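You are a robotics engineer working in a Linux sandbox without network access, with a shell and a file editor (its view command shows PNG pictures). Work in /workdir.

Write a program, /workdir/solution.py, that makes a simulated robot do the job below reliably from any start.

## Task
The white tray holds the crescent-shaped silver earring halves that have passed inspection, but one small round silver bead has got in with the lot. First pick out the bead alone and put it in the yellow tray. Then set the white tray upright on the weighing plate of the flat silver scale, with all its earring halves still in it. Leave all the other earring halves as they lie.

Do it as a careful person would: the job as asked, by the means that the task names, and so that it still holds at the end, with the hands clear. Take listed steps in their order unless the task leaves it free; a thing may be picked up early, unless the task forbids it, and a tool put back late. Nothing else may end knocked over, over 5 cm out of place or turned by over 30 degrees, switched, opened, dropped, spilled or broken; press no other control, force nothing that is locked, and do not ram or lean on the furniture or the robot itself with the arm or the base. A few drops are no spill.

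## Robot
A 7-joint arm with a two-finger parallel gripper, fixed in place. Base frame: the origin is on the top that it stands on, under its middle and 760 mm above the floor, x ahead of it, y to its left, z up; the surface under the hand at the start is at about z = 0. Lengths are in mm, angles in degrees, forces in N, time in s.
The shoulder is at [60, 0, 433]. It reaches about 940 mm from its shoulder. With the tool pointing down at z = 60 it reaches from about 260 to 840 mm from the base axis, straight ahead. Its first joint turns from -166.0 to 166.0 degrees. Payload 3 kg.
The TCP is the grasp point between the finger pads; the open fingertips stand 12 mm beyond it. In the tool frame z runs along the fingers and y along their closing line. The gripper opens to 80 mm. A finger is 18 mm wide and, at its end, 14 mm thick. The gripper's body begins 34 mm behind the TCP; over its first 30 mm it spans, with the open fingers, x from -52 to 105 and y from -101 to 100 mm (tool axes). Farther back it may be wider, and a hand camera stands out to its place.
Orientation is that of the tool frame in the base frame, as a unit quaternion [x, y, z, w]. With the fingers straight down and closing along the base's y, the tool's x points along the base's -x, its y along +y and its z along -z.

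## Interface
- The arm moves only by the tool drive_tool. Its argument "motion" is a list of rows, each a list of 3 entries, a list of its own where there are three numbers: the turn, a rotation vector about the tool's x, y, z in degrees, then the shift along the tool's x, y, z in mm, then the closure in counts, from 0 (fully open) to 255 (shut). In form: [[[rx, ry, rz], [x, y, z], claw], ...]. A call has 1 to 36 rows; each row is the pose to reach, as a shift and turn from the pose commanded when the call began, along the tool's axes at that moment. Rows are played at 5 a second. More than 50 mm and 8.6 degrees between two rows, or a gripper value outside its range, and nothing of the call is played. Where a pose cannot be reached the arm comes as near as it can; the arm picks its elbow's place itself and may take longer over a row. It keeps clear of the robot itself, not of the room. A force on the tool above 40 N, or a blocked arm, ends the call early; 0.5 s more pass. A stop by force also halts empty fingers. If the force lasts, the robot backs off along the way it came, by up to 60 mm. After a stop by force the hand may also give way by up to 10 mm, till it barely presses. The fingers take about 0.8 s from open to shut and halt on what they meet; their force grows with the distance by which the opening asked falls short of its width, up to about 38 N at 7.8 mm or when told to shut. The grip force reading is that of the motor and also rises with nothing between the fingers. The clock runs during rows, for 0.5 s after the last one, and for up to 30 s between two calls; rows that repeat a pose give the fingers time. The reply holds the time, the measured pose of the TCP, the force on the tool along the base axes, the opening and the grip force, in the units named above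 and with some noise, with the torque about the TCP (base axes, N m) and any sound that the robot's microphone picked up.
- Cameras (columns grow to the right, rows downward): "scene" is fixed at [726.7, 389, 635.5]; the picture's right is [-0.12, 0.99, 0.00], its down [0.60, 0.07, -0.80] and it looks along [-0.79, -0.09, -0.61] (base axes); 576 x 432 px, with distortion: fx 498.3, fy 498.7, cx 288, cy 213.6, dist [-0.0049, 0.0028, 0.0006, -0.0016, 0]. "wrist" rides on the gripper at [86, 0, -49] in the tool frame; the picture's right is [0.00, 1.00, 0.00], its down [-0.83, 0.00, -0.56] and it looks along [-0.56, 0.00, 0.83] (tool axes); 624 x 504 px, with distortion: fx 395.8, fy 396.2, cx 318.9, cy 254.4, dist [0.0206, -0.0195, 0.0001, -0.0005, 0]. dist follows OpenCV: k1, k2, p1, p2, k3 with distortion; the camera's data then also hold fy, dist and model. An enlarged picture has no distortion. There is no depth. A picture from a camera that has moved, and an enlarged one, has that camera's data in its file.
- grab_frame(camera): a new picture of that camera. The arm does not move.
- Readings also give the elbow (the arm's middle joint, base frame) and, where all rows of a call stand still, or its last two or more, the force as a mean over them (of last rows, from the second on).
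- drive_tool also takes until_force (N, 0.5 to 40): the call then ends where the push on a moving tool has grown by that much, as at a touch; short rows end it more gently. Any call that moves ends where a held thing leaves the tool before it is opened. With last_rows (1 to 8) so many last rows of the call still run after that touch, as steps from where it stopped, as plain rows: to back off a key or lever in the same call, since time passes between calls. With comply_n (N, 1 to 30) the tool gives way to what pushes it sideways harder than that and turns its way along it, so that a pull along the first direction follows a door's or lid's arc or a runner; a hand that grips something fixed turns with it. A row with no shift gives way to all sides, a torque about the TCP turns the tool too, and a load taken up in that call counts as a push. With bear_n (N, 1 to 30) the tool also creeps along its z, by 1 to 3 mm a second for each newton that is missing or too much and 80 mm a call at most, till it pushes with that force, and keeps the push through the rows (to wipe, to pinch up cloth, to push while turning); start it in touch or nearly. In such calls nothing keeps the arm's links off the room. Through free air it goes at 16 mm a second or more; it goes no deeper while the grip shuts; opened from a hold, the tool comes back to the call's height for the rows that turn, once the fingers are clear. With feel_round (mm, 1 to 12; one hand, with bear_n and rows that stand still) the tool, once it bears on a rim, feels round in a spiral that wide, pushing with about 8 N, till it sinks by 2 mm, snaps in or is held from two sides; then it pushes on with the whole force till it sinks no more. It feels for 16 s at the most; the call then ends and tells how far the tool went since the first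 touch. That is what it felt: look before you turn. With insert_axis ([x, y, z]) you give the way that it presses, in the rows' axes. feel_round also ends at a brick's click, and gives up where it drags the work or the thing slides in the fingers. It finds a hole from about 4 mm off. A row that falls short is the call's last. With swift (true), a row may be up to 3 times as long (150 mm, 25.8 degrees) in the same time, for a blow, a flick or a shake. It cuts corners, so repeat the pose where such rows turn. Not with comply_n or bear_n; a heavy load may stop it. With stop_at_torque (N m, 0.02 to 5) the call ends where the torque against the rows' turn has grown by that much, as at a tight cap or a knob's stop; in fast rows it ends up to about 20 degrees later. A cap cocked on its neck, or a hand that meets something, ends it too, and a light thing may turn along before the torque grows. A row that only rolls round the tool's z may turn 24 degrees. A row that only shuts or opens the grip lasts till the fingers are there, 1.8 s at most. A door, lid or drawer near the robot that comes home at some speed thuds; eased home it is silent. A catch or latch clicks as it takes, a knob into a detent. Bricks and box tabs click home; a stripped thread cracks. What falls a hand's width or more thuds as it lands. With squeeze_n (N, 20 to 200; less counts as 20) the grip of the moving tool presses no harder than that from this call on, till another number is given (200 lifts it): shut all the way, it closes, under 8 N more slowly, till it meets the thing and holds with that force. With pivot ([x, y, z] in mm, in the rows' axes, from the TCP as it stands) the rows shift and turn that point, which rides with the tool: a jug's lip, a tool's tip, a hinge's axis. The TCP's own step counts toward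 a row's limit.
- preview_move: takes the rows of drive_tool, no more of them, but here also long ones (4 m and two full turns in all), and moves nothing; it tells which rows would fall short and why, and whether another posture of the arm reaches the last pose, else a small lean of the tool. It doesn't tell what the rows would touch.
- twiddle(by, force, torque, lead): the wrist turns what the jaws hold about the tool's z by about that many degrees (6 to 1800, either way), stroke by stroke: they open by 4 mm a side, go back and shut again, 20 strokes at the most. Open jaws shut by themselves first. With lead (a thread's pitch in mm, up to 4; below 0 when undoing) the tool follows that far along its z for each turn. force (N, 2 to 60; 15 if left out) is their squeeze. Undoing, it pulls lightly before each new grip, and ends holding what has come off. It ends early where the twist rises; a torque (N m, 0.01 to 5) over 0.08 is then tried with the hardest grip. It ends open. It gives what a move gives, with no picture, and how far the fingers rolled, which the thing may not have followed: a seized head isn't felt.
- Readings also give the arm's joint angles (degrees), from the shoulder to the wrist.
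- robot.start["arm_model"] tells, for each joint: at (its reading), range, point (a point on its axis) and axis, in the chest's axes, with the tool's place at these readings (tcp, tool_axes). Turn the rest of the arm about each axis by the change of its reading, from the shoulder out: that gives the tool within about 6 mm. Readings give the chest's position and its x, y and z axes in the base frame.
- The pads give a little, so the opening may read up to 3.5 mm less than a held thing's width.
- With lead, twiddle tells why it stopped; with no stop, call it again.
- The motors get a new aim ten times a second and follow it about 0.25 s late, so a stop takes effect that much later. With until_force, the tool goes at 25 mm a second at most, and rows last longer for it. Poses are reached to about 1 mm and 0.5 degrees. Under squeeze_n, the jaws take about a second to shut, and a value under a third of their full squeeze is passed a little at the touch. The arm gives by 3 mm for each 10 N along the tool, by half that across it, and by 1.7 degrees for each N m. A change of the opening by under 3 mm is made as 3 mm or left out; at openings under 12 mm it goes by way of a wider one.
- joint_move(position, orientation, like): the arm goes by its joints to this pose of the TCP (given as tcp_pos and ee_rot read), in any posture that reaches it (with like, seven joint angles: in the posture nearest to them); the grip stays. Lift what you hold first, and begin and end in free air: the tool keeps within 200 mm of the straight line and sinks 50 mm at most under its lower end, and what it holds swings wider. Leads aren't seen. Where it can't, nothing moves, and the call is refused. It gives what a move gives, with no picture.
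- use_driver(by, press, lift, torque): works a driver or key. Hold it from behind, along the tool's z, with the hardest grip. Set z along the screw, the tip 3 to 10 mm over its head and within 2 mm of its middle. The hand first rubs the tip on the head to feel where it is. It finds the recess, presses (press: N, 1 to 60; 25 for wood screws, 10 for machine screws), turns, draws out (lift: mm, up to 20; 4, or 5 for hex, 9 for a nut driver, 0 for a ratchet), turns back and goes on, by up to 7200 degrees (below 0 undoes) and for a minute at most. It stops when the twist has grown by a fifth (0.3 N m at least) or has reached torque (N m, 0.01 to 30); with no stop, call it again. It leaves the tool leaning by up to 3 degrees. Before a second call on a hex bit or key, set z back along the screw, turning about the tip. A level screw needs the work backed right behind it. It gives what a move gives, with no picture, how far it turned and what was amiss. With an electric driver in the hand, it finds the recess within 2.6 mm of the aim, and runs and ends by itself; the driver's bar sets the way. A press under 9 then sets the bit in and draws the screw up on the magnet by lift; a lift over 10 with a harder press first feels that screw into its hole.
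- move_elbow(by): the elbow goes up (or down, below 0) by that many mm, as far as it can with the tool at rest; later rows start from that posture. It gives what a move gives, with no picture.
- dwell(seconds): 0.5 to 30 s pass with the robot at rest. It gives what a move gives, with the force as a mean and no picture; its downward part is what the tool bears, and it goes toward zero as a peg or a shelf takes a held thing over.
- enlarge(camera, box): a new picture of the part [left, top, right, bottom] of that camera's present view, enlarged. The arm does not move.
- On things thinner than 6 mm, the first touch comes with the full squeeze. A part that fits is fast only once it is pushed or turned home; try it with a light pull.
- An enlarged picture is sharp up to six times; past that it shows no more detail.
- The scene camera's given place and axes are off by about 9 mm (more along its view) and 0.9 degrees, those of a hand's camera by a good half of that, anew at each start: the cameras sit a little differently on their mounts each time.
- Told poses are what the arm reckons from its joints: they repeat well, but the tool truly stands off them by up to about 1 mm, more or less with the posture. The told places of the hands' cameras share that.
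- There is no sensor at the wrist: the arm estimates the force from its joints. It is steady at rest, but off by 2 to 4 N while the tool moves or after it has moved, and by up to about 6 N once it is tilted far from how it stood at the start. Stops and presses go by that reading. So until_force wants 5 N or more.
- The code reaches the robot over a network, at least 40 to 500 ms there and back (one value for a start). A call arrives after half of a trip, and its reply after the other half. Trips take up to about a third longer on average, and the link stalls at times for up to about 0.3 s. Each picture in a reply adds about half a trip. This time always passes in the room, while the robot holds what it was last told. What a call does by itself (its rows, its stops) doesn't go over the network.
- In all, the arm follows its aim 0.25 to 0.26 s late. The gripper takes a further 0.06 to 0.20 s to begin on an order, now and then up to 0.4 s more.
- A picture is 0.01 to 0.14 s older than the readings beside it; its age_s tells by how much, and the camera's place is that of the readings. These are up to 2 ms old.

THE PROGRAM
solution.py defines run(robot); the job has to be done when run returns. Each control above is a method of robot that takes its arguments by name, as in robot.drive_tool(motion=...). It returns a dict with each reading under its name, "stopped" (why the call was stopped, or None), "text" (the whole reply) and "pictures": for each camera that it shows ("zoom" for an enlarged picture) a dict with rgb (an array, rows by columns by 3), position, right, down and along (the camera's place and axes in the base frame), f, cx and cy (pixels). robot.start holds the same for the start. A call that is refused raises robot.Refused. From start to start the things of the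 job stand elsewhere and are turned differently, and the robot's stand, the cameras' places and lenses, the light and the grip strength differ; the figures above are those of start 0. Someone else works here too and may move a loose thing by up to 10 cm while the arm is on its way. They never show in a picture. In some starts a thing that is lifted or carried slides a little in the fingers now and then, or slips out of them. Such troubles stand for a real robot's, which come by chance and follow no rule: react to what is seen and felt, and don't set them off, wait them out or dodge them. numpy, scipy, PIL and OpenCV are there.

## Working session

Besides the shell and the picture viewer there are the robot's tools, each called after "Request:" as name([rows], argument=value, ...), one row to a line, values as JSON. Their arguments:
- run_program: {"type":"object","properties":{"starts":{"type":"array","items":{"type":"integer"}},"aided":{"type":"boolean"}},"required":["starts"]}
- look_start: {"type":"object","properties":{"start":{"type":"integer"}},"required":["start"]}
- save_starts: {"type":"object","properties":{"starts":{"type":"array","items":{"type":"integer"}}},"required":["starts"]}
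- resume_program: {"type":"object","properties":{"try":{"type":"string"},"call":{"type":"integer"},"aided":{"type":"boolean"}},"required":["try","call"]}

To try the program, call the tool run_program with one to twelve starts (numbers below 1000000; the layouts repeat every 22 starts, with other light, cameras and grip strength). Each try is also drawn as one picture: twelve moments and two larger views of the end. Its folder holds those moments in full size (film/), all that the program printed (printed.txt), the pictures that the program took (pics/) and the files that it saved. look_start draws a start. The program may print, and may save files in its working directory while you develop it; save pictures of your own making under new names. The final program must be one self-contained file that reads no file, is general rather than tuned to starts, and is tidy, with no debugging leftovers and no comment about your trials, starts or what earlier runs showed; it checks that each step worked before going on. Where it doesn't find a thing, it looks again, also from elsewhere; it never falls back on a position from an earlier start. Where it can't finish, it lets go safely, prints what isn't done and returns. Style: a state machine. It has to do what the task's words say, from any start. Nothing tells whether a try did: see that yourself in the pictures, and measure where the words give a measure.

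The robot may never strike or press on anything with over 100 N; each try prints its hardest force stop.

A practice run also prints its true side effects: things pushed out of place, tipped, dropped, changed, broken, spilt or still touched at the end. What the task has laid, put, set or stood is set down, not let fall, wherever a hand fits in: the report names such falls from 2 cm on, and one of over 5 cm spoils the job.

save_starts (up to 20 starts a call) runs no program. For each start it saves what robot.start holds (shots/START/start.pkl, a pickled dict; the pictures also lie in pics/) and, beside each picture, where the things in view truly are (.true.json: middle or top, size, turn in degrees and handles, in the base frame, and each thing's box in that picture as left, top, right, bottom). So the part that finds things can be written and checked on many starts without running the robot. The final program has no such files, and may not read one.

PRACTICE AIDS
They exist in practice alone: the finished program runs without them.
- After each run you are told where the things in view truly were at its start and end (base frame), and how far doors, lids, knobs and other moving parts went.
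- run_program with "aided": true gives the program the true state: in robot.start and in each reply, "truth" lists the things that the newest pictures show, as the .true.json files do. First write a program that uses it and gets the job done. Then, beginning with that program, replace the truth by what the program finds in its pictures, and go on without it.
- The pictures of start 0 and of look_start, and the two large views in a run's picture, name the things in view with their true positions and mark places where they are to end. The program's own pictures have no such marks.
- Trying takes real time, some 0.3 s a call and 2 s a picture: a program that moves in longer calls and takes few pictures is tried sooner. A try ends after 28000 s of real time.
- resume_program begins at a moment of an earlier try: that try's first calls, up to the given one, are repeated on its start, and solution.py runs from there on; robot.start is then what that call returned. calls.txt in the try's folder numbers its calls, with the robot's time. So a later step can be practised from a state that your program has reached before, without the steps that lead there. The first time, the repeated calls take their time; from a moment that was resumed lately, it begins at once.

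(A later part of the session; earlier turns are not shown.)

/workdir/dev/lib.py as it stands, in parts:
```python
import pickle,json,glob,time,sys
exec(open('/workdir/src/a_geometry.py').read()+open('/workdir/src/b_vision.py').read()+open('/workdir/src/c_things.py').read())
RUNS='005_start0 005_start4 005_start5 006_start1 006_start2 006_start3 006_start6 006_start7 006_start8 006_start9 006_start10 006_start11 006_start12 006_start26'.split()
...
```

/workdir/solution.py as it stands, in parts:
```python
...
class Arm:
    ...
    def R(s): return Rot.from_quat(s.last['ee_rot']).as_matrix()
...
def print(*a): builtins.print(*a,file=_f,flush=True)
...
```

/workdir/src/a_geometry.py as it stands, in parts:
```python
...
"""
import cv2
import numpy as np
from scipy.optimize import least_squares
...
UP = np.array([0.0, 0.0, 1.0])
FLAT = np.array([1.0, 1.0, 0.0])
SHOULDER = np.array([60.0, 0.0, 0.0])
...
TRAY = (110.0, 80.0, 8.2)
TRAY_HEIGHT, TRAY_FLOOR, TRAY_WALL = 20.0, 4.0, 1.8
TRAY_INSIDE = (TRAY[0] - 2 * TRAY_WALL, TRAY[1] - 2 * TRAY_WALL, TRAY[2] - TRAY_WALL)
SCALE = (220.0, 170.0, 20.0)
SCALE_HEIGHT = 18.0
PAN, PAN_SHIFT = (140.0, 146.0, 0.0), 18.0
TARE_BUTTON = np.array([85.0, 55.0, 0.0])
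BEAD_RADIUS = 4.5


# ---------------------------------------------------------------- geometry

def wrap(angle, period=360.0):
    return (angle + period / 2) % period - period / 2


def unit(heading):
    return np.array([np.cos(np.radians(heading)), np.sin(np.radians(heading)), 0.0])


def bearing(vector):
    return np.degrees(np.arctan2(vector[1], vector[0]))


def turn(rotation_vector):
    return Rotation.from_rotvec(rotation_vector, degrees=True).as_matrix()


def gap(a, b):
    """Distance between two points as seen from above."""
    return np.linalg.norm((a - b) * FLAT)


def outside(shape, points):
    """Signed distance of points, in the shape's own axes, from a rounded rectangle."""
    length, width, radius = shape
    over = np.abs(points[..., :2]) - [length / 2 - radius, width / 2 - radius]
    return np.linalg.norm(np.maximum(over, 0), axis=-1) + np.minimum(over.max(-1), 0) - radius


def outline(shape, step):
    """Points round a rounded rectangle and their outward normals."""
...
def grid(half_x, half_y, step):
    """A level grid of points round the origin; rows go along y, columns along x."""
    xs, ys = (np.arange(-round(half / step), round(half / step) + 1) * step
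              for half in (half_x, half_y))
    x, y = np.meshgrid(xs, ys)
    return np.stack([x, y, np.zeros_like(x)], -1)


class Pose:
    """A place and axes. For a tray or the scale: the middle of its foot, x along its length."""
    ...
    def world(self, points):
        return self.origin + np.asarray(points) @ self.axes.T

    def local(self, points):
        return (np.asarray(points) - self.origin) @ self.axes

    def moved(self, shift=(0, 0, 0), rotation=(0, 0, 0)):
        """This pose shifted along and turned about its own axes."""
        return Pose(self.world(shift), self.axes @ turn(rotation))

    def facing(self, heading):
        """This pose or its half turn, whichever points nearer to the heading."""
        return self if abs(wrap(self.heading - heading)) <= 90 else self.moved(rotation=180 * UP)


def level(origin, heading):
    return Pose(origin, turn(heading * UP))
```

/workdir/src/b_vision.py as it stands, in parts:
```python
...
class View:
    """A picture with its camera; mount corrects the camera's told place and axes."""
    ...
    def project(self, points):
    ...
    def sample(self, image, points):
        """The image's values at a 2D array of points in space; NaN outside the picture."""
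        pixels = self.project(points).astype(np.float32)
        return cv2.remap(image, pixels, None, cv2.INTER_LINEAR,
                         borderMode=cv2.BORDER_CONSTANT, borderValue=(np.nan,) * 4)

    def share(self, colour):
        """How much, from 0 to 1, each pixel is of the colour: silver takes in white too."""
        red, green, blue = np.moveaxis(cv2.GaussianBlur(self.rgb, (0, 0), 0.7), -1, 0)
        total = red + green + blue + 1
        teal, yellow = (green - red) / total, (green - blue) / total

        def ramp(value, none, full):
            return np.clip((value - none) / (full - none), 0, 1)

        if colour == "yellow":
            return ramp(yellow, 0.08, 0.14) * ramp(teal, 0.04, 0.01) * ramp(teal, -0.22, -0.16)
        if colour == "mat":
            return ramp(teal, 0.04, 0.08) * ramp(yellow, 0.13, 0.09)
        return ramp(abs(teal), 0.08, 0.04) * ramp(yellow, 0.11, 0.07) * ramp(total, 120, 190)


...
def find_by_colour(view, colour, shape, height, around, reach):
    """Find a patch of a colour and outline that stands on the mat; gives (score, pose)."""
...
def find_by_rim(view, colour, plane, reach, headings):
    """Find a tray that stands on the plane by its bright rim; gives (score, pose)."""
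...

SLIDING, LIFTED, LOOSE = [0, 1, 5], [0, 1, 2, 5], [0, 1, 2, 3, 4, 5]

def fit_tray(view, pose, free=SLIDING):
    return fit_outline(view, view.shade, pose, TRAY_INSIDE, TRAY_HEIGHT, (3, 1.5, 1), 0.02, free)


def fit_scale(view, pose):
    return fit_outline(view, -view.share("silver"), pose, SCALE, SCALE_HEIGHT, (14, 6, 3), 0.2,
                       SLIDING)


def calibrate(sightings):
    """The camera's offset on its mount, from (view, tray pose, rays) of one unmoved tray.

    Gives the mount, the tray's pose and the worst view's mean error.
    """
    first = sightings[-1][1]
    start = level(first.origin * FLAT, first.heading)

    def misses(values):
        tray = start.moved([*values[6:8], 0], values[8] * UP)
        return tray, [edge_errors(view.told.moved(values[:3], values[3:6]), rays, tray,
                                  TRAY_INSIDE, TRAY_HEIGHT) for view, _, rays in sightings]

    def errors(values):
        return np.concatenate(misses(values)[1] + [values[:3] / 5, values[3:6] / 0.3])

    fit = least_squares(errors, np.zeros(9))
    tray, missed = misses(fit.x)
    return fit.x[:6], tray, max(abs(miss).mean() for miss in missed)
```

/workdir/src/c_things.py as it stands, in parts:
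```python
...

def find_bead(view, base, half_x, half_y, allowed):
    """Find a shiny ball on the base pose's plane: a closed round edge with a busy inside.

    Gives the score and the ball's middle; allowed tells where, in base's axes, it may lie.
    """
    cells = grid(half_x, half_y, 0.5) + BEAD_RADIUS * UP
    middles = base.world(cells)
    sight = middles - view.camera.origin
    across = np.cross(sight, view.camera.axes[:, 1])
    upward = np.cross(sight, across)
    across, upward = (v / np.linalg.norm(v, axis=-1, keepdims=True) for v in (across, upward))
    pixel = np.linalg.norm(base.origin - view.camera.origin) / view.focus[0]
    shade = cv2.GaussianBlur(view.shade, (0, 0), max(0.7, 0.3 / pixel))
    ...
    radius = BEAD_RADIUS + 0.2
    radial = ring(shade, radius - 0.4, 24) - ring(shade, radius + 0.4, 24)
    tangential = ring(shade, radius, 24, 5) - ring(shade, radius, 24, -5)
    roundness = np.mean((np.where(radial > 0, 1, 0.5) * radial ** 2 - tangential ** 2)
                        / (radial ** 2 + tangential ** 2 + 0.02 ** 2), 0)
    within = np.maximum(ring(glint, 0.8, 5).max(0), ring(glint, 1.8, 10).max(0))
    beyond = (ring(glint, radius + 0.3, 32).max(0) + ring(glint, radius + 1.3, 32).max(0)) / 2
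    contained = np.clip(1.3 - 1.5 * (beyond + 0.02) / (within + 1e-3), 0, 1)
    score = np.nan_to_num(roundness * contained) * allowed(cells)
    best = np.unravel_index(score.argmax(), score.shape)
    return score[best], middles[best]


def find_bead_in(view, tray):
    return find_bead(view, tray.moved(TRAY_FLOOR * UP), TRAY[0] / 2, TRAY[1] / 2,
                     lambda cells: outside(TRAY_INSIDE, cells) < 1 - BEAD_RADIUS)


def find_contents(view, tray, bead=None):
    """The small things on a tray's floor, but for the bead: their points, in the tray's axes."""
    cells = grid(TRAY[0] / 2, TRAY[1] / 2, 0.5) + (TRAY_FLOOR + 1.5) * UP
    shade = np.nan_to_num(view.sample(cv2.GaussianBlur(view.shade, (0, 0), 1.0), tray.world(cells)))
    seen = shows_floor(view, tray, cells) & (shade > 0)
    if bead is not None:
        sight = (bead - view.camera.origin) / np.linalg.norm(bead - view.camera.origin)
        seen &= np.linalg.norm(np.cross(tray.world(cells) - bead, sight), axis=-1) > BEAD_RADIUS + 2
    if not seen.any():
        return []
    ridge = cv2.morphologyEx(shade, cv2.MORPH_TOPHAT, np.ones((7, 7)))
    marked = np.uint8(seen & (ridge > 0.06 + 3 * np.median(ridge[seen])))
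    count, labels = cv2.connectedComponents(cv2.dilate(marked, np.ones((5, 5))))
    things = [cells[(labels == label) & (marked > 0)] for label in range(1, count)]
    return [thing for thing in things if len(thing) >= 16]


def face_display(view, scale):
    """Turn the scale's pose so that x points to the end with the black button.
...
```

```bash
cd /workdir; cat > src/d_arm.py <<'E'

# ---------------------------------------------------------------- arm

class Failure(Exception):
    """A step that cannot be finished."""


def azimuth(point):
    return bearing(point - SHOULDER)


def twist(pose):
    """A hand's heading against the arm's own, in the range that the last joint can turn."""
    return wrap(pose.heading - azimuth(pose.origin) + 135) - 135


def hand_at(point, heading):
    return Pose(point, turn(heading * UP) @ FINGERS_DOWN)


def viewpoint(target, height, turned):
    """The hand's pose, height above the target, from which its camera sees the target."""
    heading = azimuth(target) + turned
    point = target + unit(heading) * (0.675 * height - 53) + height * UP
    nearest = 88 + np.sqrt(max(0, 225 ** 2 - (point[2] - 226) ** 2))
    point += unit(azimuth(point)) * max(0, nearest - gap(point, SHOULDER))
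    return hand_at(point, azimuth(point) + turned)


def between(start, goal, step, round_base=False):
    """The poses on the way from start to goal, straight or on a curve round the base."""
    sweep = azimuth(goal.origin) - azimuth(start.origin)
    roll = sweep + twist(goal) - twist(start) if round_base else wrap(goal.heading - start.heading)
    lean = Rotation.from_matrix(start.axes.T @ turn(-roll * UP) @ goal.axes).as_rotvec(degrees=True)
    radii = np.array([gap(pose.origin, SHOULDER) for pose in (start, goal)])
    length = np.linalg.norm(goal.origin - start.origin)
    if round_base:
        length = max(length, radii.max() * np.radians(abs(sweep)))
    count = int(max(length / step, (abs(roll) + np.linalg.norm(lean)) / 7.5)) + 1
    poses = []
    for part in np.arange(1, count + 1) / count:
        point = start.origin + part * (goal.origin - start.origin)
        if round_base:
            outward = unit(azimuth(start.origin) + part * sweep)
            point = SHOULDER + outward * (radii @ [1 - part, part]) + point[2] * UP
        poses.append(Pose(point, turn(part * roll * UP) @ start.axes @ turn(part * lean)))
    return poses


class Arm:
    """The robot's moves, in the base frame."""

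    def __init__(self, robot):
        self.robot, self.reading, self.opening = robot, robot.start, FULLY_OPEN

    @property
    def pose(self):
        return Pose(self.reading["tcp_pos"], Rotation.from_quat(self.reading["ee_rot"]).as_matrix())

    @property
    def width(self):
        return self.reading["width"]

    def rows(self, poses):
        here, claw = self.pose, round(255 * (1 - self.opening / FULLY_OPEN))
        return [[Rotation.from_matrix(here.axes.T @ pose.axes).as_rotvec(degrees=True).tolist(),
                 here.local(pose.origin).tolist(), claw] for pose in poses]

    def follow(self, poses, **options):
        """Go through the poses; tells whether the last one was reached without a stop."""
        poses = poses + poses[-1:]
        for first in range(0, len(poses), 30):
            part = poses[first:first + 30]
            self.reading = self.robot.drive_tool(motion=self.rows(part), **options)
            missed = np.linalg.norm(self.pose.origin - part[-1].origin)
            if self.reading["stopped"] or missed > 4:
                return False
        return True

    def move(self, goal, step=25.0, **options):
        return self.follow(between(self.pose, goal, step), **options)

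    def travel(self, goal):
        """Go to a pose above the things, rising first if the fingers are among them."""
        self.rise(min(SAFE_HEIGHT, goal.origin[2]))
        return self.follow(between(self.pose, goal, 35.0, round_base=True))

    def rise(self, height):
        here = self.pose
        if here.origin[2] < height - 3:
            self.move(here.moved([0, 0, here.origin[2] - height]), 15.0)

    def feel_down(self, goal):
        """Go gently to the pose; tells whether it got there before touching anything."""
        for _ in range(3):
            before = self.pose.origin[2]
            self.move(goal, 5.0, until_force=TOUCH)
            if self.pose.origin[2] < goal.origin[2] + 1.2:
                return True
            if before - self.pose.origin[2] < 1:
                break
        return False

    def grip(self, opening):
        self.opening = opening
        self.follow([self.pose] * 2, squeeze_n=SQUEEZE)

    def can_reach(self, goal):
        poses = between(self.pose, goal.moved([0, 0, -35]), 60.0, round_base=True)[-35:] + [goal]
        return "fall short" not in self.robot.preview_move(motion=self.rows(poses))["text"]

    def unfold(self, goal):
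        """Go to a high pose with the elbow up, from whatever posture the arm is in.

        An arm that is hooked round the robot's own body is led round the other way.
        """
        self.rise(goal.origin[2])
        posture = [azimuth(goal.origin), 0, 0, 150, 0, 30, -180 - twist(goal)]
        away = 25 * np.sign(azimuth(self.pose.origin) - azimuth(goal.origin))
        for swing in [0] + [away] * 8:
            try:
                self.reading = self.robot.joint_move(
                    position=goal.origin.tolist(), like=[float(angle) for angle in posture],
                    orientation=Rotation.from_matrix(goal.axes).as_quat().tolist())
                return
            except self.robot.Refused:
                self.rise(420)
                point = SHOULDER + 560 * unit(azimuth(self.pose.origin) + swing) + 420 * UP
                if not self.move(hand_at(point, self.pose.heading + swing)) and self.reading["stopped"]:
                    break
                self.reading = self.robot.move_elbow(by=200)
        raise Failure("the arm finds no way to the trays")

E
cat > src/e_job.py <<'E'

# ---------------------------------------------------------------- planning

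def finger_room(hand, opening, obstacles):
    """How far the obstacles stay from the strip that the fingers come down on and sweep."""
    strip = (FINGER_WIDTH, opening + 2 * FINGER_THICKNESS, 0.0)
    return outside(strip, hand.local(obstacles * FLAT + hand.origin[2] * UP)).min(initial=np.inf)


def bead_grips(bead, obstacles):
    """The (hand, opening) pairs that can take the bead, the roomiest and plainest first."""
    options = []
    for turned in range(-185, 20, 5):
        heading = azimuth(bead) + turned
        for opening, shift in product((20.0, 14.0), (0, -2, 2, -4, 4, -6, 6)):
            hand = hand_at(bead + unit(heading) * shift + BEAD_GRIP * UP, heading)
            room = finger_room(hand, opening, obstacles)
            merit = min(room, 4) - abs(turned + 5) / 90 - abs(shift) / 3 + opening / 6
            if room > -0.5:
                options.append((merit, hand, opening))
    return [option[1:] for option in sorted(options, key=lambda option: -option[0])]


def wall_grips(tray, contents, obstacles):
    """The hand poses that can pinch a long wall, the roomiest and nearest the load first."""
    load = tray.local(contents)[:, 1].mean() if len(contents) else 0.0
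    body = np.array(list(product((-52, 105), (-101, 101), (-34,))))
    options = []
    for side, shift, turned in product((1, -1), (0, -5, 5, -10, 10, -16, 16), (0, 180)):
        wall = tray.moved([shift, side * (TRAY[1] - TRAY_WALL) / 2, WALL_GRIP], turned * UP)
        hand = Pose(wall.origin, wall.axes @ FINGERS_DOWN)
        room = finger_room(hand, WALL_OPENING, contents)
        if hand.origin[2] < TRAY_HEIGHT + FINGERTIP:
            room = min(room, finger_room(hand, WALL_OPENING, obstacles) + 2)
        merit = min(room, 2) - abs(shift) / 8 - abs(twist(hand)) / 90 + 0.5 * (side * load > 0)
        if room > 0 and twist(hand) > -270 and hand.world(body)[:, 2].min() > TRAY_HEIGHT + 6:
            options.append((merit, hand))
    return [hand for _, hand in sorted(options, key=lambda option: -option[0])]


def pan_of(scale):
    return scale.moved([-PAN_SHIFT, 0, SCALE_HEIGHT])


def way_onto(scale, tray, obstacles):
    """The tray's places short of the scale's edge, just over it and on the scale, all at foot
    level, and whether nothing lies on that way."""
    start, foot = level(tray.origin * FLAT, tray.heading), outline(TRAY, 4)[0]
    limit = np.array([SCALE[0] / 2 - 25, SCALE[1] / 2 - 25, 0])
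    ahead = scale.world(np.clip(scale.local(start.origin), -limit, limit)) - start.origin
    distance = np.linalg.norm(ahead)
    if distance < 1:
        return start, start, start, True
    places = [Pose(start.origin + ahead * run / distance, start.axes)
              for run in np.arange(0, distance + 16)]
    room = np.array([outside(SCALE, scale.local(place.world(foot))).min() for place in places])
    free = all(outside(TRAY, place.local(obstacles)).min(initial=np.inf) > 1 for place in places[::5])
    return places[np.argmax(room < 8)], places[np.argmax(room < -8)], places[-1], free


# ---------------------------------------------------------------- the job

class State(Enum):
    SURVEY = auto()
    CALIBRATE = auto()
    FIND_YELLOW = auto()
    FIND_BEAD = auto()
    PICK_BEAD = auto()
    PLACE_BEAD = auto()
    CHECK_BEAD = auto()
    FIND_SCALE = auto()
    GRIP_TRAY = auto()
    CARRY_TRAY = auto()
    CHECK_TRAY = auto()
    DONE = auto()


@dataclass
class Thing:
    name: str
    colour: str
    shape: tuple
    height: float
    pose: Pose = None

    def find_in(self, view, around, reach):
        """The thing's rough pose by its colour and size, or None."""
        score, pose = find_by_colour(view, self.colour, self.shape, self.height, around, reach)
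        return pose if score > 0.62 else None


class Job:
    """The state machine: each state is the method of its name and returns the next state."""

    def __init__(self, robot):
        self.robot, self.arm = robot, Arm(robot)
        self.white = Thing("white tray", "silver", TRAY, TRAY_HEIGHT)
        self.yellow = Thing("yellow tray", "yellow", TRAY, TRAY_HEIGHT)
        self.scale = Thing("scale", "silver", SCALE, SCALE_HEIGHT)
        self.mount, self.sightings = np.zeros(6), []
        self.bead, self.obstacles, self.halves = None, None, 0
        self.unfolded = self.bead_lifted = False
        self.to_do = ["the bead is not in the yellow tray", "the white tray is not on the scale"]

    def run(self):
        state, visits = State.SURVEY, Counter()
        try:
            while state is not State.DONE:
                visits[state] += 1
                if visits[state] > MOST_VISITS:
                    raise Failure(f"the step {state.name} keeps going wrong")
                state = getattr(self, state.name.lower())()
        except (Failure, self.robot.Refused) as reason:
            print(f"Stopped: {reason}.")
            self.let_go()
        print("Not done: " + "; ".join(self.to_do) + "." if self.to_do else "Done.")

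    def let_go(self):
        """Set down whatever is held and take the hand clear."""
        with suppress(self.robot.Refused):
            if self.arm.opening == 0:
                here = self.arm.pose
                self.arm.feel_down(Pose(here.origin * FLAT + (FINGERTIP + 1) * UP, here.axes))
                self.arm.grip(WALL_OPENING + 2)
            self.arm.rise(SAFE_HEIGHT + 40)

    # Looking.

    def picture(self):
        return View(self.robot.grab_frame(camera="wrist")["pictures"]["wrist"], self.mount)

    def close_up(self, view, tray):
        """An enlarged picture of the part of the view that holds the tray."""
        corners = np.array(list(product((-75, 75), (-60, 60), (0, TRAY_HEIGHT))))
        pixels, size = view.project(tray.world(corners)), np.array(view.shade.shape[::-1])
        half = size / 2 * min(1.0, max(np.ptp(pixels, axis=0) / size))
        middle = np.clip((pixels.min(0) + pixels.max(0)) / 2, half, size - half)
        box = [int(edge) for edge in (*(middle - half), *(middle + half))]
        return View(self.robot.enlarge(camera="wrist", box=box)["pictures"]["zoom"], self.mount)

    def look(self, target, height, turned=-5.0):
        goal = viewpoint(target, height, turned)
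        if self.unfolded:
            self.arm.rise(SAFE_HEIGHT)
            if self.arm.opening:
                self.arm.opening = FULLY_OPEN
            self.arm.travel(goal)
        else:
            self.arm.unfold(goal)
            self.unfolded = True
        return self.picture()

    def wide_views(self, thing):
        """Views from high up, each with the place that it looks at: the thing's last place,
        where the fixed camera shows it, and then all round the robot."""
        if thing.pose is not None:
            yield self.look(thing.pose.origin * FLAT, WIDE_HEIGHT), thing.pose.origin
        scene = View(self.robot.grab_frame(camera="scene")["pictures"]["scene"])
        anchor = self.yellow.find_in(scene, SHOULDER, 800)
        seen = thing.find_in(scene, *((anchor.origin, 350) if anchor else (SHOULDER, 800)))
        places = [pose.origin * FLAT for pose in (seen, anchor, thing.pose) if pose is not None]
        first = azimuth(places[0] if places else self.arm.pose.origin)
        round_about = sorted(range(-100, 101, 40), key=lambda angle: abs(angle - first))
        for place in places + [SHOULDER + 370 * unit(angle) for angle in round_about]:
            yield self.look(place, WIDE_HEIGHT + 20, -15.0), place

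    def supports(self, thing, around):
        """The planes that a tray may stand on: the mat, the scale, or aslant on its edge."""
        planes = [Pose(around * FLAT)]
        if thing is self.white and self.scale.pose is not None:
            planes.append(Pose(around * FLAT + SCALE_HEIGHT * UP))
            spot = self.scale.pose.local(around) * FLAT
            axis = np.argmax(abs(spot[:2]) - np.array(SCALE[:2]) / 2)
            outward = np.eye(3)[axis] * np.sign(spot[axis])
            spot[axis] = outward[axis] * SCALE[axis] / 2
            planes += [self.scale.pose.moved(spot + SCALE_HEIGHT * UP, np.cross(UP, outward) * slope)
                       for slope in (10, 14, 18, 23)]
        return planes

    def locate(self, thing, height=CLOSE_HEIGHT, turned=-5.0):
        """Measure a tray's pose from near by; gives the plain and the enlarged view of it."""
        def guesses():
            if thing.pose is not None:
                yield thing.pose
            for view, around in self.wide_views(thing):
                guess, _ = spot_tray(view, thing.colour, self.supports(thing, around), 150,
                                     range(0, 180, 3))
                if guess is not None:
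                    yield guess

        for guess in guesses():
            view = self.look(guess.origin, height, turned)
            zoom = self.close_up(view, guess)
            tray, _ = spot_tray(zoom, thing.colour, [guess], 20, range(-8, 9, 2))
            if tray is not None:
                thing.pose = settled(zoom, tray)
                return view, zoom
        raise Failure(f"the {thing.name} is nowhere to be seen")

    def locate_scale(self):
        for view, around in self.wide_views(self.scale):
            rough = self.scale.find_in(view, around, 350)
            if rough is None:
                continue
            if gap(rough.origin, around) > 60:
                view = self.look(rough.origin, WIDE_HEIGHT)
                rough = self.scale.find_in(view, rough.origin, 250) or rough
            agreed, pose, _ = fit_scale(view, rough)
            pose = face_display(view, pose)
            if agreed > 0.55 and pose is not None:
                self.scale.pose = pose
                return
        raise Failure("the scale is nowhere to be seen")

    def things_on_mat(self, view, around, bead=None):
        """Points of the yellow tray's foot and of whatever else the view shows on the mat."""
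        known = [thing for thing in (self.white, self.yellow, self.scale) if thing.pose is not None]
        points = around * FLAT + grid(170, 170, 2.0)
        strange = view.sample(view.share("mat"), points) < 0.2
        strange &= ~hidden_by_fingers(view, self.arm.pose, points)
        for thing, height in product(known, np.linspace(0, TRAY_HEIGHT, 4)):
            sighted = view.at_height(points, thing.pose.origin[2] + height)
            strange &= outside(thing.shape, thing.pose.local(sighted)) > 3
        if bead is not None:
            strange &= np.linalg.norm(view.at_height(points, bead[2]) - bead, axis=-1) > 12
        strange = cv2.morphologyEx(np.uint8(strange), cv2.MORPH_OPEN, np.ones((2, 2))) > 0
        return np.vstack([points[strange], self.yellow.pose.world(outline(TRAY, 2)[0])])

    def bead_in_yellow(self):
        for height, turned in VIEWS[:2]:
            _, zoom = self.locate(self.yellow, height, turned)
            if find_bead_in(zoom, self.yellow.pose) is not None:
                return True
        return False

    def bead_in_white(self):
        """Look for the bead in the white tray from one side after another."""
        for height, turned in VIEWS:
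            _, zoom = self.locate(self.white, height, turned)
            tray = self.white.pose
            self.bead = find_bead_in(zoom, tray)
            if self.bead is not None:
                contents = find_contents(zoom, tray, self.bead)
                self.halves = self.halves or len(contents)
                self.obstacles = np.vstack(contents + [tray.world(outline(TRAY_INSIDE, 2)[0])])
                return True
        return False

    def bead_on_mat(self):
        """Look for a dropped bead on the mat round the two trays."""
        middle = (self.white.pose.origin + self.yellow.pose.origin) * FLAT / 2
        walls = [self.white.pose.world(outline(TRAY, 2)[0])]
        for along, across in ((0, 0), (0, -90), (0, 90), (-110, 0)):
            place = level(middle, azimuth(middle)).moved([along, across, 0])
            view = self.look(place.origin, CLOSE_HEIGHT)
            self.bead = find_bead(view, place, 80, 80)
            if self.bead is not None:
                self.obstacles = np.vstack(walls + [self.things_on_mat(view, self.bead, self.bead)])
                return True
        return False

    def sight_white(self, view, rough):
        """Note the white tray's rim in a view whose camera is not calibrated yet."""
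        zoom = self.close_up(view, rough)
        planes = [rough.moved(height * UP) for height in range(-16, 17, 4)]
        tray, rays = spot_tray(zoom, self.white.colour, planes, 25, range(-8, 9, 2), LIFTED)
        if tray is not None:
            self.white.pose = level(tray.origin * FLAT, tray.heading)
            self.sightings.append((zoom, tray, rays))
        return tray is not None

    # States.

    def survey(self):
        self.sightings = []
        for view, around in self.wide_views(self.white):
            rough = self.white.find_in(view, around, 350)
            if rough is not None and self.sight_white(view, rough):
                self.yellow.pose = self.yellow.find_in(view, around, 400)
                return State.CALIBRATE
        raise Failure("the white tray is nowhere to be seen")

    def calibrate(self):
        """See the white tray with the hand turned two ways, to learn how the camera sits."""
        for height, turned in VIEWS[1::-1]:
            if not self.sight_white(self.look(self.white.pose.origin, height, turned), self.white.pose):
                return State.SURVEY
        mount, tray, error = fit_mount(self.sightings)
        if error > 0.3 or np.linalg.norm(mount[:3]) > 25:
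            return State.SURVEY
        self.mount, self.white.pose = mount, tray
        return State.FIND_YELLOW

    def find_yellow(self):
        self.locate(self.yellow)
        return State.FIND_BEAD

    def find_bead(self):
        if self.bead_in_white():
            return State.PICK_BEAD
        if self.bead_in_yellow():
            return State.CHECK_BEAD
        if self.bead_on_mat():
            return State.PICK_BEAD
        raise Failure("the bead is nowhere to be seen")

    def pick_bead(self):
        arm = self.arm
        grips = (grip for grip in bead_grips(self.bead, self.obstacles) if arm.can_reach(grip[0]))
        hand, opening = next(grips, (None, None))
        if hand is None:
            raise Failure("the fingers have no room round the bead")
        arm.opening = opening
        arm.travel(hand.moved([0, 0, -HOVER]))
        bead = find_bead(self.picture(), Pose(self.bead - BEAD_RADIUS * UP), 6, 6)
        if bead is None or gap(bead, self.bead) > 3:
            return State.FIND_BEAD
        if not arm.feel_down(hand):
            return State.FIND_BEAD
        arm.grip(0)
        if abs(arm.width - BEAD_WIDTH) < 2:
            self.grip_height = arm.pose.origin[2] - (self.bead[2] - BEAD_RADIUS)
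            arm.rise(BEAD_CARRY_HEIGHT)
        if abs(arm.width - BEAD_WIDTH) < 2:
            return State.PLACE_BEAD
        arm.grip(opening)
        return State.FIND_BEAD

    def place_bead(self):
        arm, tray = self.arm, self.yellow.pose
        arm.travel(hand_at(tray.origin + BEAD_CARRY_HEIGHT * UP, azimuth(tray.origin) - 5))
        if abs(arm.width - BEAD_WIDTH) > 2:
            arm.grip(WALL_OPENING)
            return State.CHECK_BEAD
        if not still_there(self.picture(), tray):
            self.locate(self.yellow)
            return State.PLACE_BEAD
        low = hand_at(tray.origin + (TRAY_FLOOR + self.grip_height) * UP, arm.pose.heading)
        if not arm.feel_down(low) and arm.pose.origin[2] > low.origin[2] + 8:
            self.locate(self.yellow)
            return State.PLACE_BEAD
        arm.grip(20.0)
        return State.CHECK_BEAD

    def check_bead(self):
        if not self.bead_in_yellow():
            return State.FIND_BEAD
        self.to_do.pop(0)
        return State.FIND_SCALE

    def find_scale(self):
        self.locate_scale()
        return State.GRIP_TRAY

    def grip_tray(self):
        arm = self.arm
        view, zoom = self.locate(self.white)
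        tray = self.white.pose
        contents = np.vstack(find_contents(zoom, tray) + [np.empty((0, 3))])
        self.obstacles = self.things_on_mat(view, tray.origin)
        scale_foot = self.scale.pose.world(outline(SCALE, 2)[0])
        grips = wall_grips(tray, contents, np.vstack([self.obstacles, scale_foot]))
        hand = next((hand for hand in grips if arm.can_reach(hand)), None)
        if hand is None:
            raise Failure("the fingers have no room at the white tray's walls")
        arm.opening = WALL_OPENING
        arm.travel(hand.moved([0, 0, -HOVER]))
        if not still_there(self.picture(), tray) or not arm.feel_down(hand):
            return State.GRIP_TRAY
        arm.grip(0)
        if not self.holds_wall():
            arm.grip(WALL_OPENING)
            return State.GRIP_TRAY
        self.hold = tray.relative(arm.pose)
        return State.CARRY_TRAY

    def holds_wall(self):
        return 0.8 < self.arm.width < 4.5

    def carry(self, places):
        """Take the held tray through these places; tells whether it is still held."""
        poses = [self.arm.pose]
        for place in places:
            poses += between(poses[-1], place.absolute(self.hold), CARRY_STEP)
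        return self.arm.follow(poses[1:]) and self.holds_wall()

    def follow_slide(self):
        """Measure how the tray now sits in the fingers; tells whether that grip will do."""
        view, hand = self.picture(), self.arm.pose
        expected = hand.absolute(self.hold.relative(Pose(np.zeros(3))))
        agreed, tray, _ = max((fit_tray(view, expected.moved(-sunk * UP), SAGGING)
                               for sunk in range(0, 13, 3)), key=lambda fit: fit[0])
        hold = tray.relative(hand)
        if agreed < 0.12 or tray.tilt > 12 or hold.origin[2] > TRAY_HEIGHT + FINGERTIP - 4:
            return False
        self.hold = hold
        return True

    def carry_tray(self):
        """Carry the tray close above the mat and the scale, so that a slip does no harm."""
        arm, tray, pan = self.arm, self.white.pose, pan_of(self.scale.pose)
        quarters = (pan.moved(rotation=90 * quarter * UP) for quarter in range(4))
        goal = min(quarters, key=lambda place: abs(twist(place.absolute(self.hold)) + 45))
        short, over, onto, free = way_onto(self.scale.pose, tray, self.obstacles)
        low, high = SKIM * UP, (SCALE_HEIGHT + SKIM + 1.5 if free else TRAY_HEIGHT + 10) * UP
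        lifted = Pose(tray.origin + low, tray.axes)
        if free and tray.origin[2] < 1:
            first = [lifted, lifted, short.moved(low), short.moved(low), short.moved(high)]
        else:
            first = [lifted, level(tray.origin * FLAT + high, tray.heading), short.moved(high)]
        held = (self.carry(first) and self.follow_slide()
                and self.carry([short.moved(high), short.moved(high), over.moved(high)])
                and self.follow_slide()
                and self.carry([onto.moved(high), goal.moved(low)]))
        now = arm.pose.absolute(self.hold.relative(Pose(np.zeros(3))))
        if self.holds_wall():
            support = SCALE_HEIGHT if held else 0.0
            arm.feel_down(Pose(now.origin * FLAT + (support - 0.7) * UP, now.axes).absolute(self.hold))
        arm.grip(WALL_OPENING + 2)
        self.white.pose = goal if held else level(now.origin * FLAT, now.heading)
        return State.CHECK_TRAY

    def check_tray(self):
        _, zoom = self.locate(self.white, turned=-45.0)
        tray = self.white.pose
        halves = len(find_contents(zoom, tray))
        self.locate_scale()
        foot = pan_of(self.scale.pose).local(tray.world(outline(TRAY, 10)[0]))
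        if outside(PAN, foot).max() > -3 or abs(foot[:, 2]).max() > 1:
            return State.GRIP_TRAY
        self.to_do.pop()
        if halves < self.halves:
            self.to_do.append(f"only {halves} of the {self.halves} earring halves show in the tray")
        return State.DONE


def run(robot):
    Job(robot).run()
E
python3 - <<'E'
s=open('src/a_geometry.py').read()
s=s.replace('''import cv2
import numpy''','''from collections import Counter
from contextlib import suppress
from dataclasses import dataclass
from enum import Enum, auto
from itertools import product

import cv2
import numpy''')
s=s.replace('''BEAD_RADIUS = 4.5
''','''BEAD_RADIUS = 4.5

# The hand.
FINGERS_DOWN = np.diag([1.0, -1.0, -1.0])
FULLY_OPEN, FINGER_WIDTH, FINGER_THICKNESS, FINGERTIP = 80.0, 18.0, 15.0, 12.0
SQUEEZE, TOUCH = 20, 9

# How the job is done: heights are those of the TCP.
BEAD_GRIP, BEAD_WIDTH = 8.7, 8.3
WALL_GRIP, WALL_OPENING = 17.5, 12.0
HOVER, SKIM, CARRY_STEP = 35.0, 2.5, 22.0
BEAD_CARRY_HEIGHT, SAFE_HEIGHT, CLOSE_HEIGHT, WIDE_HEIGHT = 45.0, 65.0, 110.0, 290.0
VIEWS = ((CLOSE_HEIGHT, -5.0), (170.0, -90.0), (150.0, 15.0), (170.0, -150.0))
MOST_VISITS = 7
''')
s=s.replace('''    def facing(self, heading):
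        """This pose or its half turn, whichever points nearer to the heading."""
        return self if abs(wrap(self.heading - heading)) <= 90 else self.moved(rotation=180 * UP)
''','''    def relative(self, other):
        """The other pose, in this one's axes."""
        return Pose(self.local(other.origin), self.axes.T @ other.axes)

    def absolute(self, other):
        """A pose that is given in this one's axes, in the base frame."""
        return Pose(self.world(other.origin), self.axes @ other.axes)
''')
open('src/a_geometry.py','w').write(s)

s=open('src/b_vision.py').read()
s=s.replace("def calibrate(sightings)","def fit_mount(sightings)")
s=s.replace("SLIDING, LIFTED, LOOSE = [0, 1, 5], [0, 1, 2, 5], [0, 1, 2, 3, 4, 5]","SLIDING, LIFTED, SAGGING, LOOSE = [0, 1, 5], [0, 1, 2, 5], [1, 2, 3], [0, 1, 2, 3, 4, 5]")
s=s.replace('''    def share(self, colour):''','''    def at_height(self, points, height):
        """Where the lines of sight to the points pass this height."""
        sight = points - self.camera.origin
        return self.camera.origin + sight * (height - self.camera.origin[2]) / sight[..., 2:]

    def share(self, colour):''')
s=s.replace('''def fit_scale(view, pose):''','''def spot_tray(view, colour, planes, reach, headings, free=LOOSE):
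    """Find a tray on or near one of the planes; gives its pose, or None, and the rays to its rim."""
    matches = [find_by_rim(view, colour, plane, reach, headings) for plane in planes]
    matches.sort(key=lambda match: -match[0])
    agreed, tray, rays = max((fit_tray(view, pose, free) for _, pose in matches[:3]),
                             key=lambda fit: fit[0])
    return tray if agreed > 0.75 else None, rays


def settled(view, tray):
    """The tray's pose, made exact if it stands flat on the mat or on the scale."""
    for support in (0.0, SCALE_HEIGHT):
        if tray.tilt < 3 and abs(tray.origin[2] - support) < 3:
            return fit_tray(view, level(tray.origin * FLAT + support * UP, tray.heading))[1]
    return tray


def still_there(view, tray):
    """Whether the part of the rim that a near view shows is where it was."""
    agreed, found, _ = fit_tray(view, tray)
    return agreed > 0.25 and gap(found.origin, tray.origin) < 2.5


def fit_scale(view, pose):''')
open('src/b_vision.py','w').write(s)

s=open('src/c_things.py').read()
s=s.replace('''def find_bead(view, base, half_x, half_y, allowed):
    """Find a shiny ball on the base pose's plane: a closed round edge with a busy inside.

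    Gives the score and the ball's middle; allowed tells where, in base's axes, it may lie.
    """''','''def hidden_by_fingers(view, hand, points):
    """Which points lie behind the fully open fingers."""
    crossing = hand.local(view.at_height(points, hand.origin[2] - FINGERTIP))
    return (crossing[..., 0] < FINGER_WIDTH / 2 + 5) & (abs(crossing[..., 1]) > FULLY_OPEN / 2 - 12)


def find_bead(view, base, half_x, half_y):
    """The middle of a shiny ball on the base pose's plane, or None.

    A ball has a round edge and its glint inside; a crescent's glint runs across any such edge.
    """''')
s=s.replace("    score = np.nan_to_num(roundness * contained) * allowed(cells)\n","    score = np.nan_to_num(roundness * contained)\n")
s=s.replace("    return score[best], middles[best]\n","    return middles[best] if score[best] > 0.36 else None\n")
s=s.replace('''    return find_bead(view, tray.moved(TRAY_FLOOR * UP), TRAY[0] / 2, TRAY[1] / 2,
                     lambda cells: outside(TRAY_INSIDE, cells) < 1 - BEAD_RADIUS)''','''    half_x, half_y = np.array(TRAY_INSIDE[:2]) / 2 - BEAD_RADIUS + 1
    return find_bead(view, tray.moved(TRAY_FLOOR * UP), half_x, half_y)''')
s=s.replace("their points, in the tray's axes.","the points of each.").replace("return [thing for thing in things if len(thing) >= 16]","return [tray.world(thing) for thing in things if len(thing) >= 16]")
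open('src/c_things.py','w').write(s)
E
cat > dev/wrap.py <<'E'


# ---- development harness (never part of the final program)
import pickle as _pk, builtins as _b, functools as _ft, time as _t
_dbg=open('dbg.txt','w');_log=[];_truth={};_clock=[0.]
def _say(*a): _b.print(f'{_clock[0]:5.1f}',*a,file=_dbg,flush=True)
def _f(x):
    if isinstance(x,Pose): return f"P({x.origin[0]:.1f},{x.origin[1]:.1f},{x.origin[2]:.1f} h{x.heading:.1f} t{x.tilt:.1f})"
    if isinstance(x,View): return 'view'
    if isinstance(x,np.ndarray): return np.round(x,1).tolist() if x.size<8 else f'[{len(x)}]'
    if isinstance(x,(tuple,list)): return '('+' '.join(str(_f(y)) for y in x[:5])+(f' ..{len(x)}' if len(x)>5 else '')+')'
    if isinstance(x,(float,np.floating)): return f'{x:.2f}'
    return x
def _trace(name,owner=None):
    fn=getattr(owner,name) if owner else globals()[name]
    @_ft.wraps(fn)
    def g(*a,**k):
        t=_t.process_time();r=fn(*a,**k);_say('  ',name,_f(r),f'[{_t.process_time()-t:.1f}s]' if _t.process_time()-t>1 else '');return r
    setattr(owner,name,g) if owner else globals().__setitem__(name,g)
for _n in 'find_by_colour spot_tray settled still_there fit_scale face_display fit_mount find_bead find_contents way_onto'.split(): _trace(_n)
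for _n in 'feel_down can_reach'.split(): _trace(_n,Arm)
for _n in ['things_on_mat','follow_slide']+[s.name.lower() for s in State][:-1]: _trace(_n,Job)
class _Robot:
    def __init__(s,r): s._r=r;s.Refused=r.Refused;s.start=r.start;s.last=r.start;_log.append(('start',r.start,r.start,{}))
    def __getattr__(s,n):
        def call(**k):
            try: r=getattr(s._r,n)(**k)
            except s._r.Refused as e: _say(n,'REFUSED',e);raise
            if 'tcp_pos' in r:
                s.last=r;_clock[0]=r['time_s'];R=Rotation.from_quat(r['ee_rot']).as_matrix()
                _say(n[:5],len(k.get('motion',[])),r['tcp_pos'],round(bearing(R[:,0])),np.round(r['joint angles']).astype(int).tolist(),'Fz',r['contact_force'][2],'w',r['width'],r['stopped'] or '',[(a,r[a]) for a in r if 'out of reach' in a or 'meet' in a or 'sound' in a or 'heard' in a] or '')
            if r.get('pictures'):
                for t in r.get('truth') or []:
                    if not(t['name']=='silver bead' and t['centre'][2]>100): _truth[t['name']]=t
                _log.append((f'{len(_log)}',r,s.last,dict(_truth)))
                W=_truth.get('good parts tray');B=_truth.get('silver bead')
                _say(' pic',len(_log)-1,*(['W',W['centre'],W['yaw'],W['tilt']] if W else []),*(['B',B['centre']] if B else []))
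            return r
        return call
_fs=Job.follow_slide
def _fs2(s):
    r=_fs(s);_say('   hold',_f(s.hold),'tray',_f(s.arm.pose.absolute(s.hold.relative(Pose(np.zeros(3))))));return r
Job.follow_slide=_fs2
def run(robot):
    try: Job(_Robot(robot)).run()
    finally: _pk.dump(_log,open('log.pkl','wb'))
E
cat > dev/build.sh <<'E'
cd /workdir; cat src/[a-e]_*.py > solution.py; for x in "$@"; do cat dev/$x.py >> solution.py; done; python3 -m pyflakes solution.py 2>/dev/null; python3 -c "import ast;ast.parse(open('/workdir/solution.py').read())"; wc -l solution.py
E
sh dev/build.sh wrap
```

```text
1043 solution.py
```

Request:
run_program(starts=[2,4], aided=true)

```text
start 2: the program ran to its end; ended at 68 s after 54 calls; force stops 0; side effects: none; picture: runs/029_start2/film.png
truly, at the start (base frame, mm): silver bead middle [304.0, 216.0, 9.0], turned 45.0 degrees; bent parts tray middle [411.0, 310.0, 10.0], turned -130.0 degrees; good parts tray middle [304.0, 212.0, 10.0], turned 48.0 degrees; bench scale pan top [482.0, 132.0, 18.0], turned 47.0 degrees; recast drawer middle [635.0, 486.0, 178.0], slid to 0.0 (shut 0.0, open 105.0); bent drawer middle [702.0, 419.0, 178.0], slid to 0.0 (shut 0.0, open 105.0); samples drawer middle [635.0, 486.0, 126.0], slid to 0.0 (shut 0.0, open 105.0); beads drawer middle [702.0, 419.0, 126.0], slid to 0.0 (shut 0.0, open 105.0); parts shovel middle [572.0, 318.0, 7.0], turned -23.0 degrees; rose drawer middle [769.0, 351.0, 178.0], slid to 0.0 (shut 0.0, open 105.0); small parts chest middle [704.0, 421.0, 108.0], turned -45.0 degrees; gold drawer middle [635.0, 486.0, 74.0], slid to 0.0 (shut 0.0, open 105.0); black drawer middle [702.0, 419.0, 74.0], slid to 0.0 (shut 0.0, open 105.0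); rings drawer middle [769.0, 351.0, 126.0], slid to 0.0 (shut 0.0, open 105.0); magnifying glass middle [364.0, 442.0, 9.0], turned 60.0 degrees; bench scale middle [495.0, 120.0, 9.0], turned 47.0 degrees
truly, at the end (base frame, mm): silver bead middle [411.0, 311.0, 9.0], turned 45.0 degrees; bent parts tray middle [411.0, 310.0, 10.0], turned -130.0 degrees; good parts tray middle [483.0, 132.0, 28.0], turned -43.0 degrees; bench scale pan top [482.0, 132.0, 18.0], turned 47.0 degrees; rose drawer middle [769.0, 351.0, 178.0], slid to 0.0 (shut 0.0, open 105.0); bench scale tare button middle [595.0, 102.0, 19.0], slid to -0.0 (shut 0.0, open 2.0); steel weighing dish middle [640.0, 180.0, 15.0], turned 45.0 degrees; set-aside earring half middle [523.0, 128.0, 23.0], turned 174.0 degrees; rings drawer middle [769.0, 351.0, 126.0], slid to 0.0 (shut 0.0, open 105.0); bent drawer middle [702.0, 419.0, 178.0], slid to 0.0 (shut 0.0, open 105.0); set-aside earring half middle [484.0, 172.0, 23.0], turned 104.0 degrees; bench scale middle [495.0, 120.0, 9.0], turned 47.0 degrees; set-aside earring half middle [460.0, 167.0, 23.0], turned 24.0 degrees; beads drawer middle [702.0, 419.0, 126.0], slid to 0.0 (shut 0.0, open 105.0); set-aside earring half middle [446.0, 148.0, 23.0], turned -46.0 degrees; seconds drawer middle [769.0, 351.0, 74.0], slid to 0.0 (shut 0.0, open 105.0)
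truly, parts that move: recast drawer slides from 0 (shut) to 105 (open) mm: 0 at the start, 0 to 0 on the way, 0 at the end; bent drawer slides from 0 (shut) to 105 (open) mm: 0 at the start, 0 to 0 on the way, 0 at the end; samples drawer slides from 0 (shut) to 105 (open) mm: 0 at the start, 0 to 0 on the way, 0 at the end; beads drawer slides from 0 (shut) to 105 (open) mm: 0 at the start, 0 to 0 on the way, 0 at the end; rose drawer slides from 0 (shut) to 105 (open) mm: 0 at the start, 0 to 0 on the way, 0 at the end; gold drawer slides from 0 (shut) to 105 (open) mm: 0 at the start, 0 to 0 on the way, 0 at the end; black drawer slides from 0 (shut) to 105 (open) mm: 0 at the start, 0 to 0 on the way, 0 at the end; rings drawer slides from 0 (shut) to 105 (open) mm: 0 at the start, 0 to 0 on the way, 0 at the end
Done.

start 4: the program ran to its end; ended at 131 s after 97 calls; force stops 0; side effects: none; picture: runs/029_start4/film.png
truly, at the start (base frame, mm): silver bead middle [181.0, -198.0, 9.0], turned -45.0 degrees; bent parts tray middle [273.0, -314.0, 10.0], turned 143.0 degrees; good parts tray middle [177.0, -198.0, 10.0], turned -42.0 degrees; bench scale pan top [97.0, -376.0, 18.0], turned -43.0 degrees; recast drawer middle [451.0, -528.0, 178.0], slid to 0.0 (shut 0.0, open 105.0); magnifying glass middle [407.0, -258.0, 9.0], turned -30.0 degrees; samples drawer middle [451.0, -528.0, 126.0], slid to 0.0 (shut 0.0, open 105.0); broken parts tray middle [251.0, -124.0, 10.0], turned -49.0 degrees; bent drawer middle [384.0, -595.0, 178.0], slid to 0.0 (shut 0.0, open 105.0); lid middle [548.0, -413.0, 51.0], turned -41.0 degrees; gold drawer middle [451.0, -528.0, 74.0], slid to 0.0 (shut 0.0, open 105.0); parts shovel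 middle [283.0, -466.0, 7.0], turned -113.0 degrees; beads drawer middle [384.0, -595.0, 126.0], slid to 0.0 (shut 0.0, open 105.0); packing box middle [548.0, -413.0, 26.0], turned -41.0 degrees; small parts chest middle [386.0, -598.0, 108.0], turned -135.0 degrees; black drawer middle [384.0, -595.0, 74.0], slid to 0.0 (shut 0.0, open 105.0)
truly, at the end (base frame, mm): silver bead middle [272.0, -314.0, 9.0], turned -42.0 degrees; bent parts tray middle [273.0, -314.0, 10.0], turned 143.0 degrees; good parts tray middle [98.0, -378.0, 28.0], turned -133.0 degrees; bench scale pan top [94.0, -380.0, 18.0], turned -41.0 degrees; bench scale tare button middle [66.0, -495.0, 19.0], slid to -0.0 (shut 0.0, open 2.0); steel weighing dish middle [145.0, -534.0, 15.0], turned -45.0 degrees; set-aside earring half middle [93.0, -419.0, 23.0], turned 83.0 degrees; bench scale middle [82.0, -394.0, 9.0], turned -41.0 degrees; set-aside earring half middle [138.0, -379.0, 23.0], turned 14.0 degrees; set-aside earring half middle [132.0, -355.0, 23.0], turned -66.0 degrees; bent drawer middle [384.0, -595.0, 178.0], slid to 0.0 (shut 0.0, open 105.0); set-aside earring half middle [114.0, -341.0, 23.0], turned -136.0 degrees; seconds drawer middle [317.0, -663.0, 74.0], slid to 0.0 (shut 0.0, open 105.0); beads drawer middle [384.0, -595.0, 126.0], slid to 0.0 (shut 0.0, open 105.0); parts shovel middle [283.0, -466.0, 7.0], turned -113.0 degrees; tweezers leaf middle [-23.0, -333.0, 4.0], turned to -0.0 degrees (shut 0.0, open 6.0)
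truly, parts that move: recast drawer slides from 0 (shut) to 105 (open) mm: 0 at the start, 0 to 0 on the way, 0 at the end; samples drawer slides from 0 (shut) to 105 (open) mm: 0 at the start, 0 to 0 on the way, 0 at the end; bent drawer slides from 0 (shut) to 105 (open) mm: 0 at the start, 0 to 0 on the way, 0 at the end; gold drawer slides from 0 (shut) to 105 (open) mm: 0 at the start, 0 to 0 on the way, 0 at the end; beads drawer slides from 0 (shut) to 105 (open) mm: 0 at the start, 0 to 0 on the way, 0 at the end; black drawer slides from 0 (shut) to 105 (open) mm: 0 at the start, 0 to 0 on the way, 0 at the end; rose drawer slides from 0 (shut) to 105 (open) mm: 0 at the start, 0 to 0 on the way, 0 at the end; bench scale tare button slides from 0 (shut) to 2 (open) mm: -0 at the start, -0 to -0 on the way, -0 at the end
Done.
```

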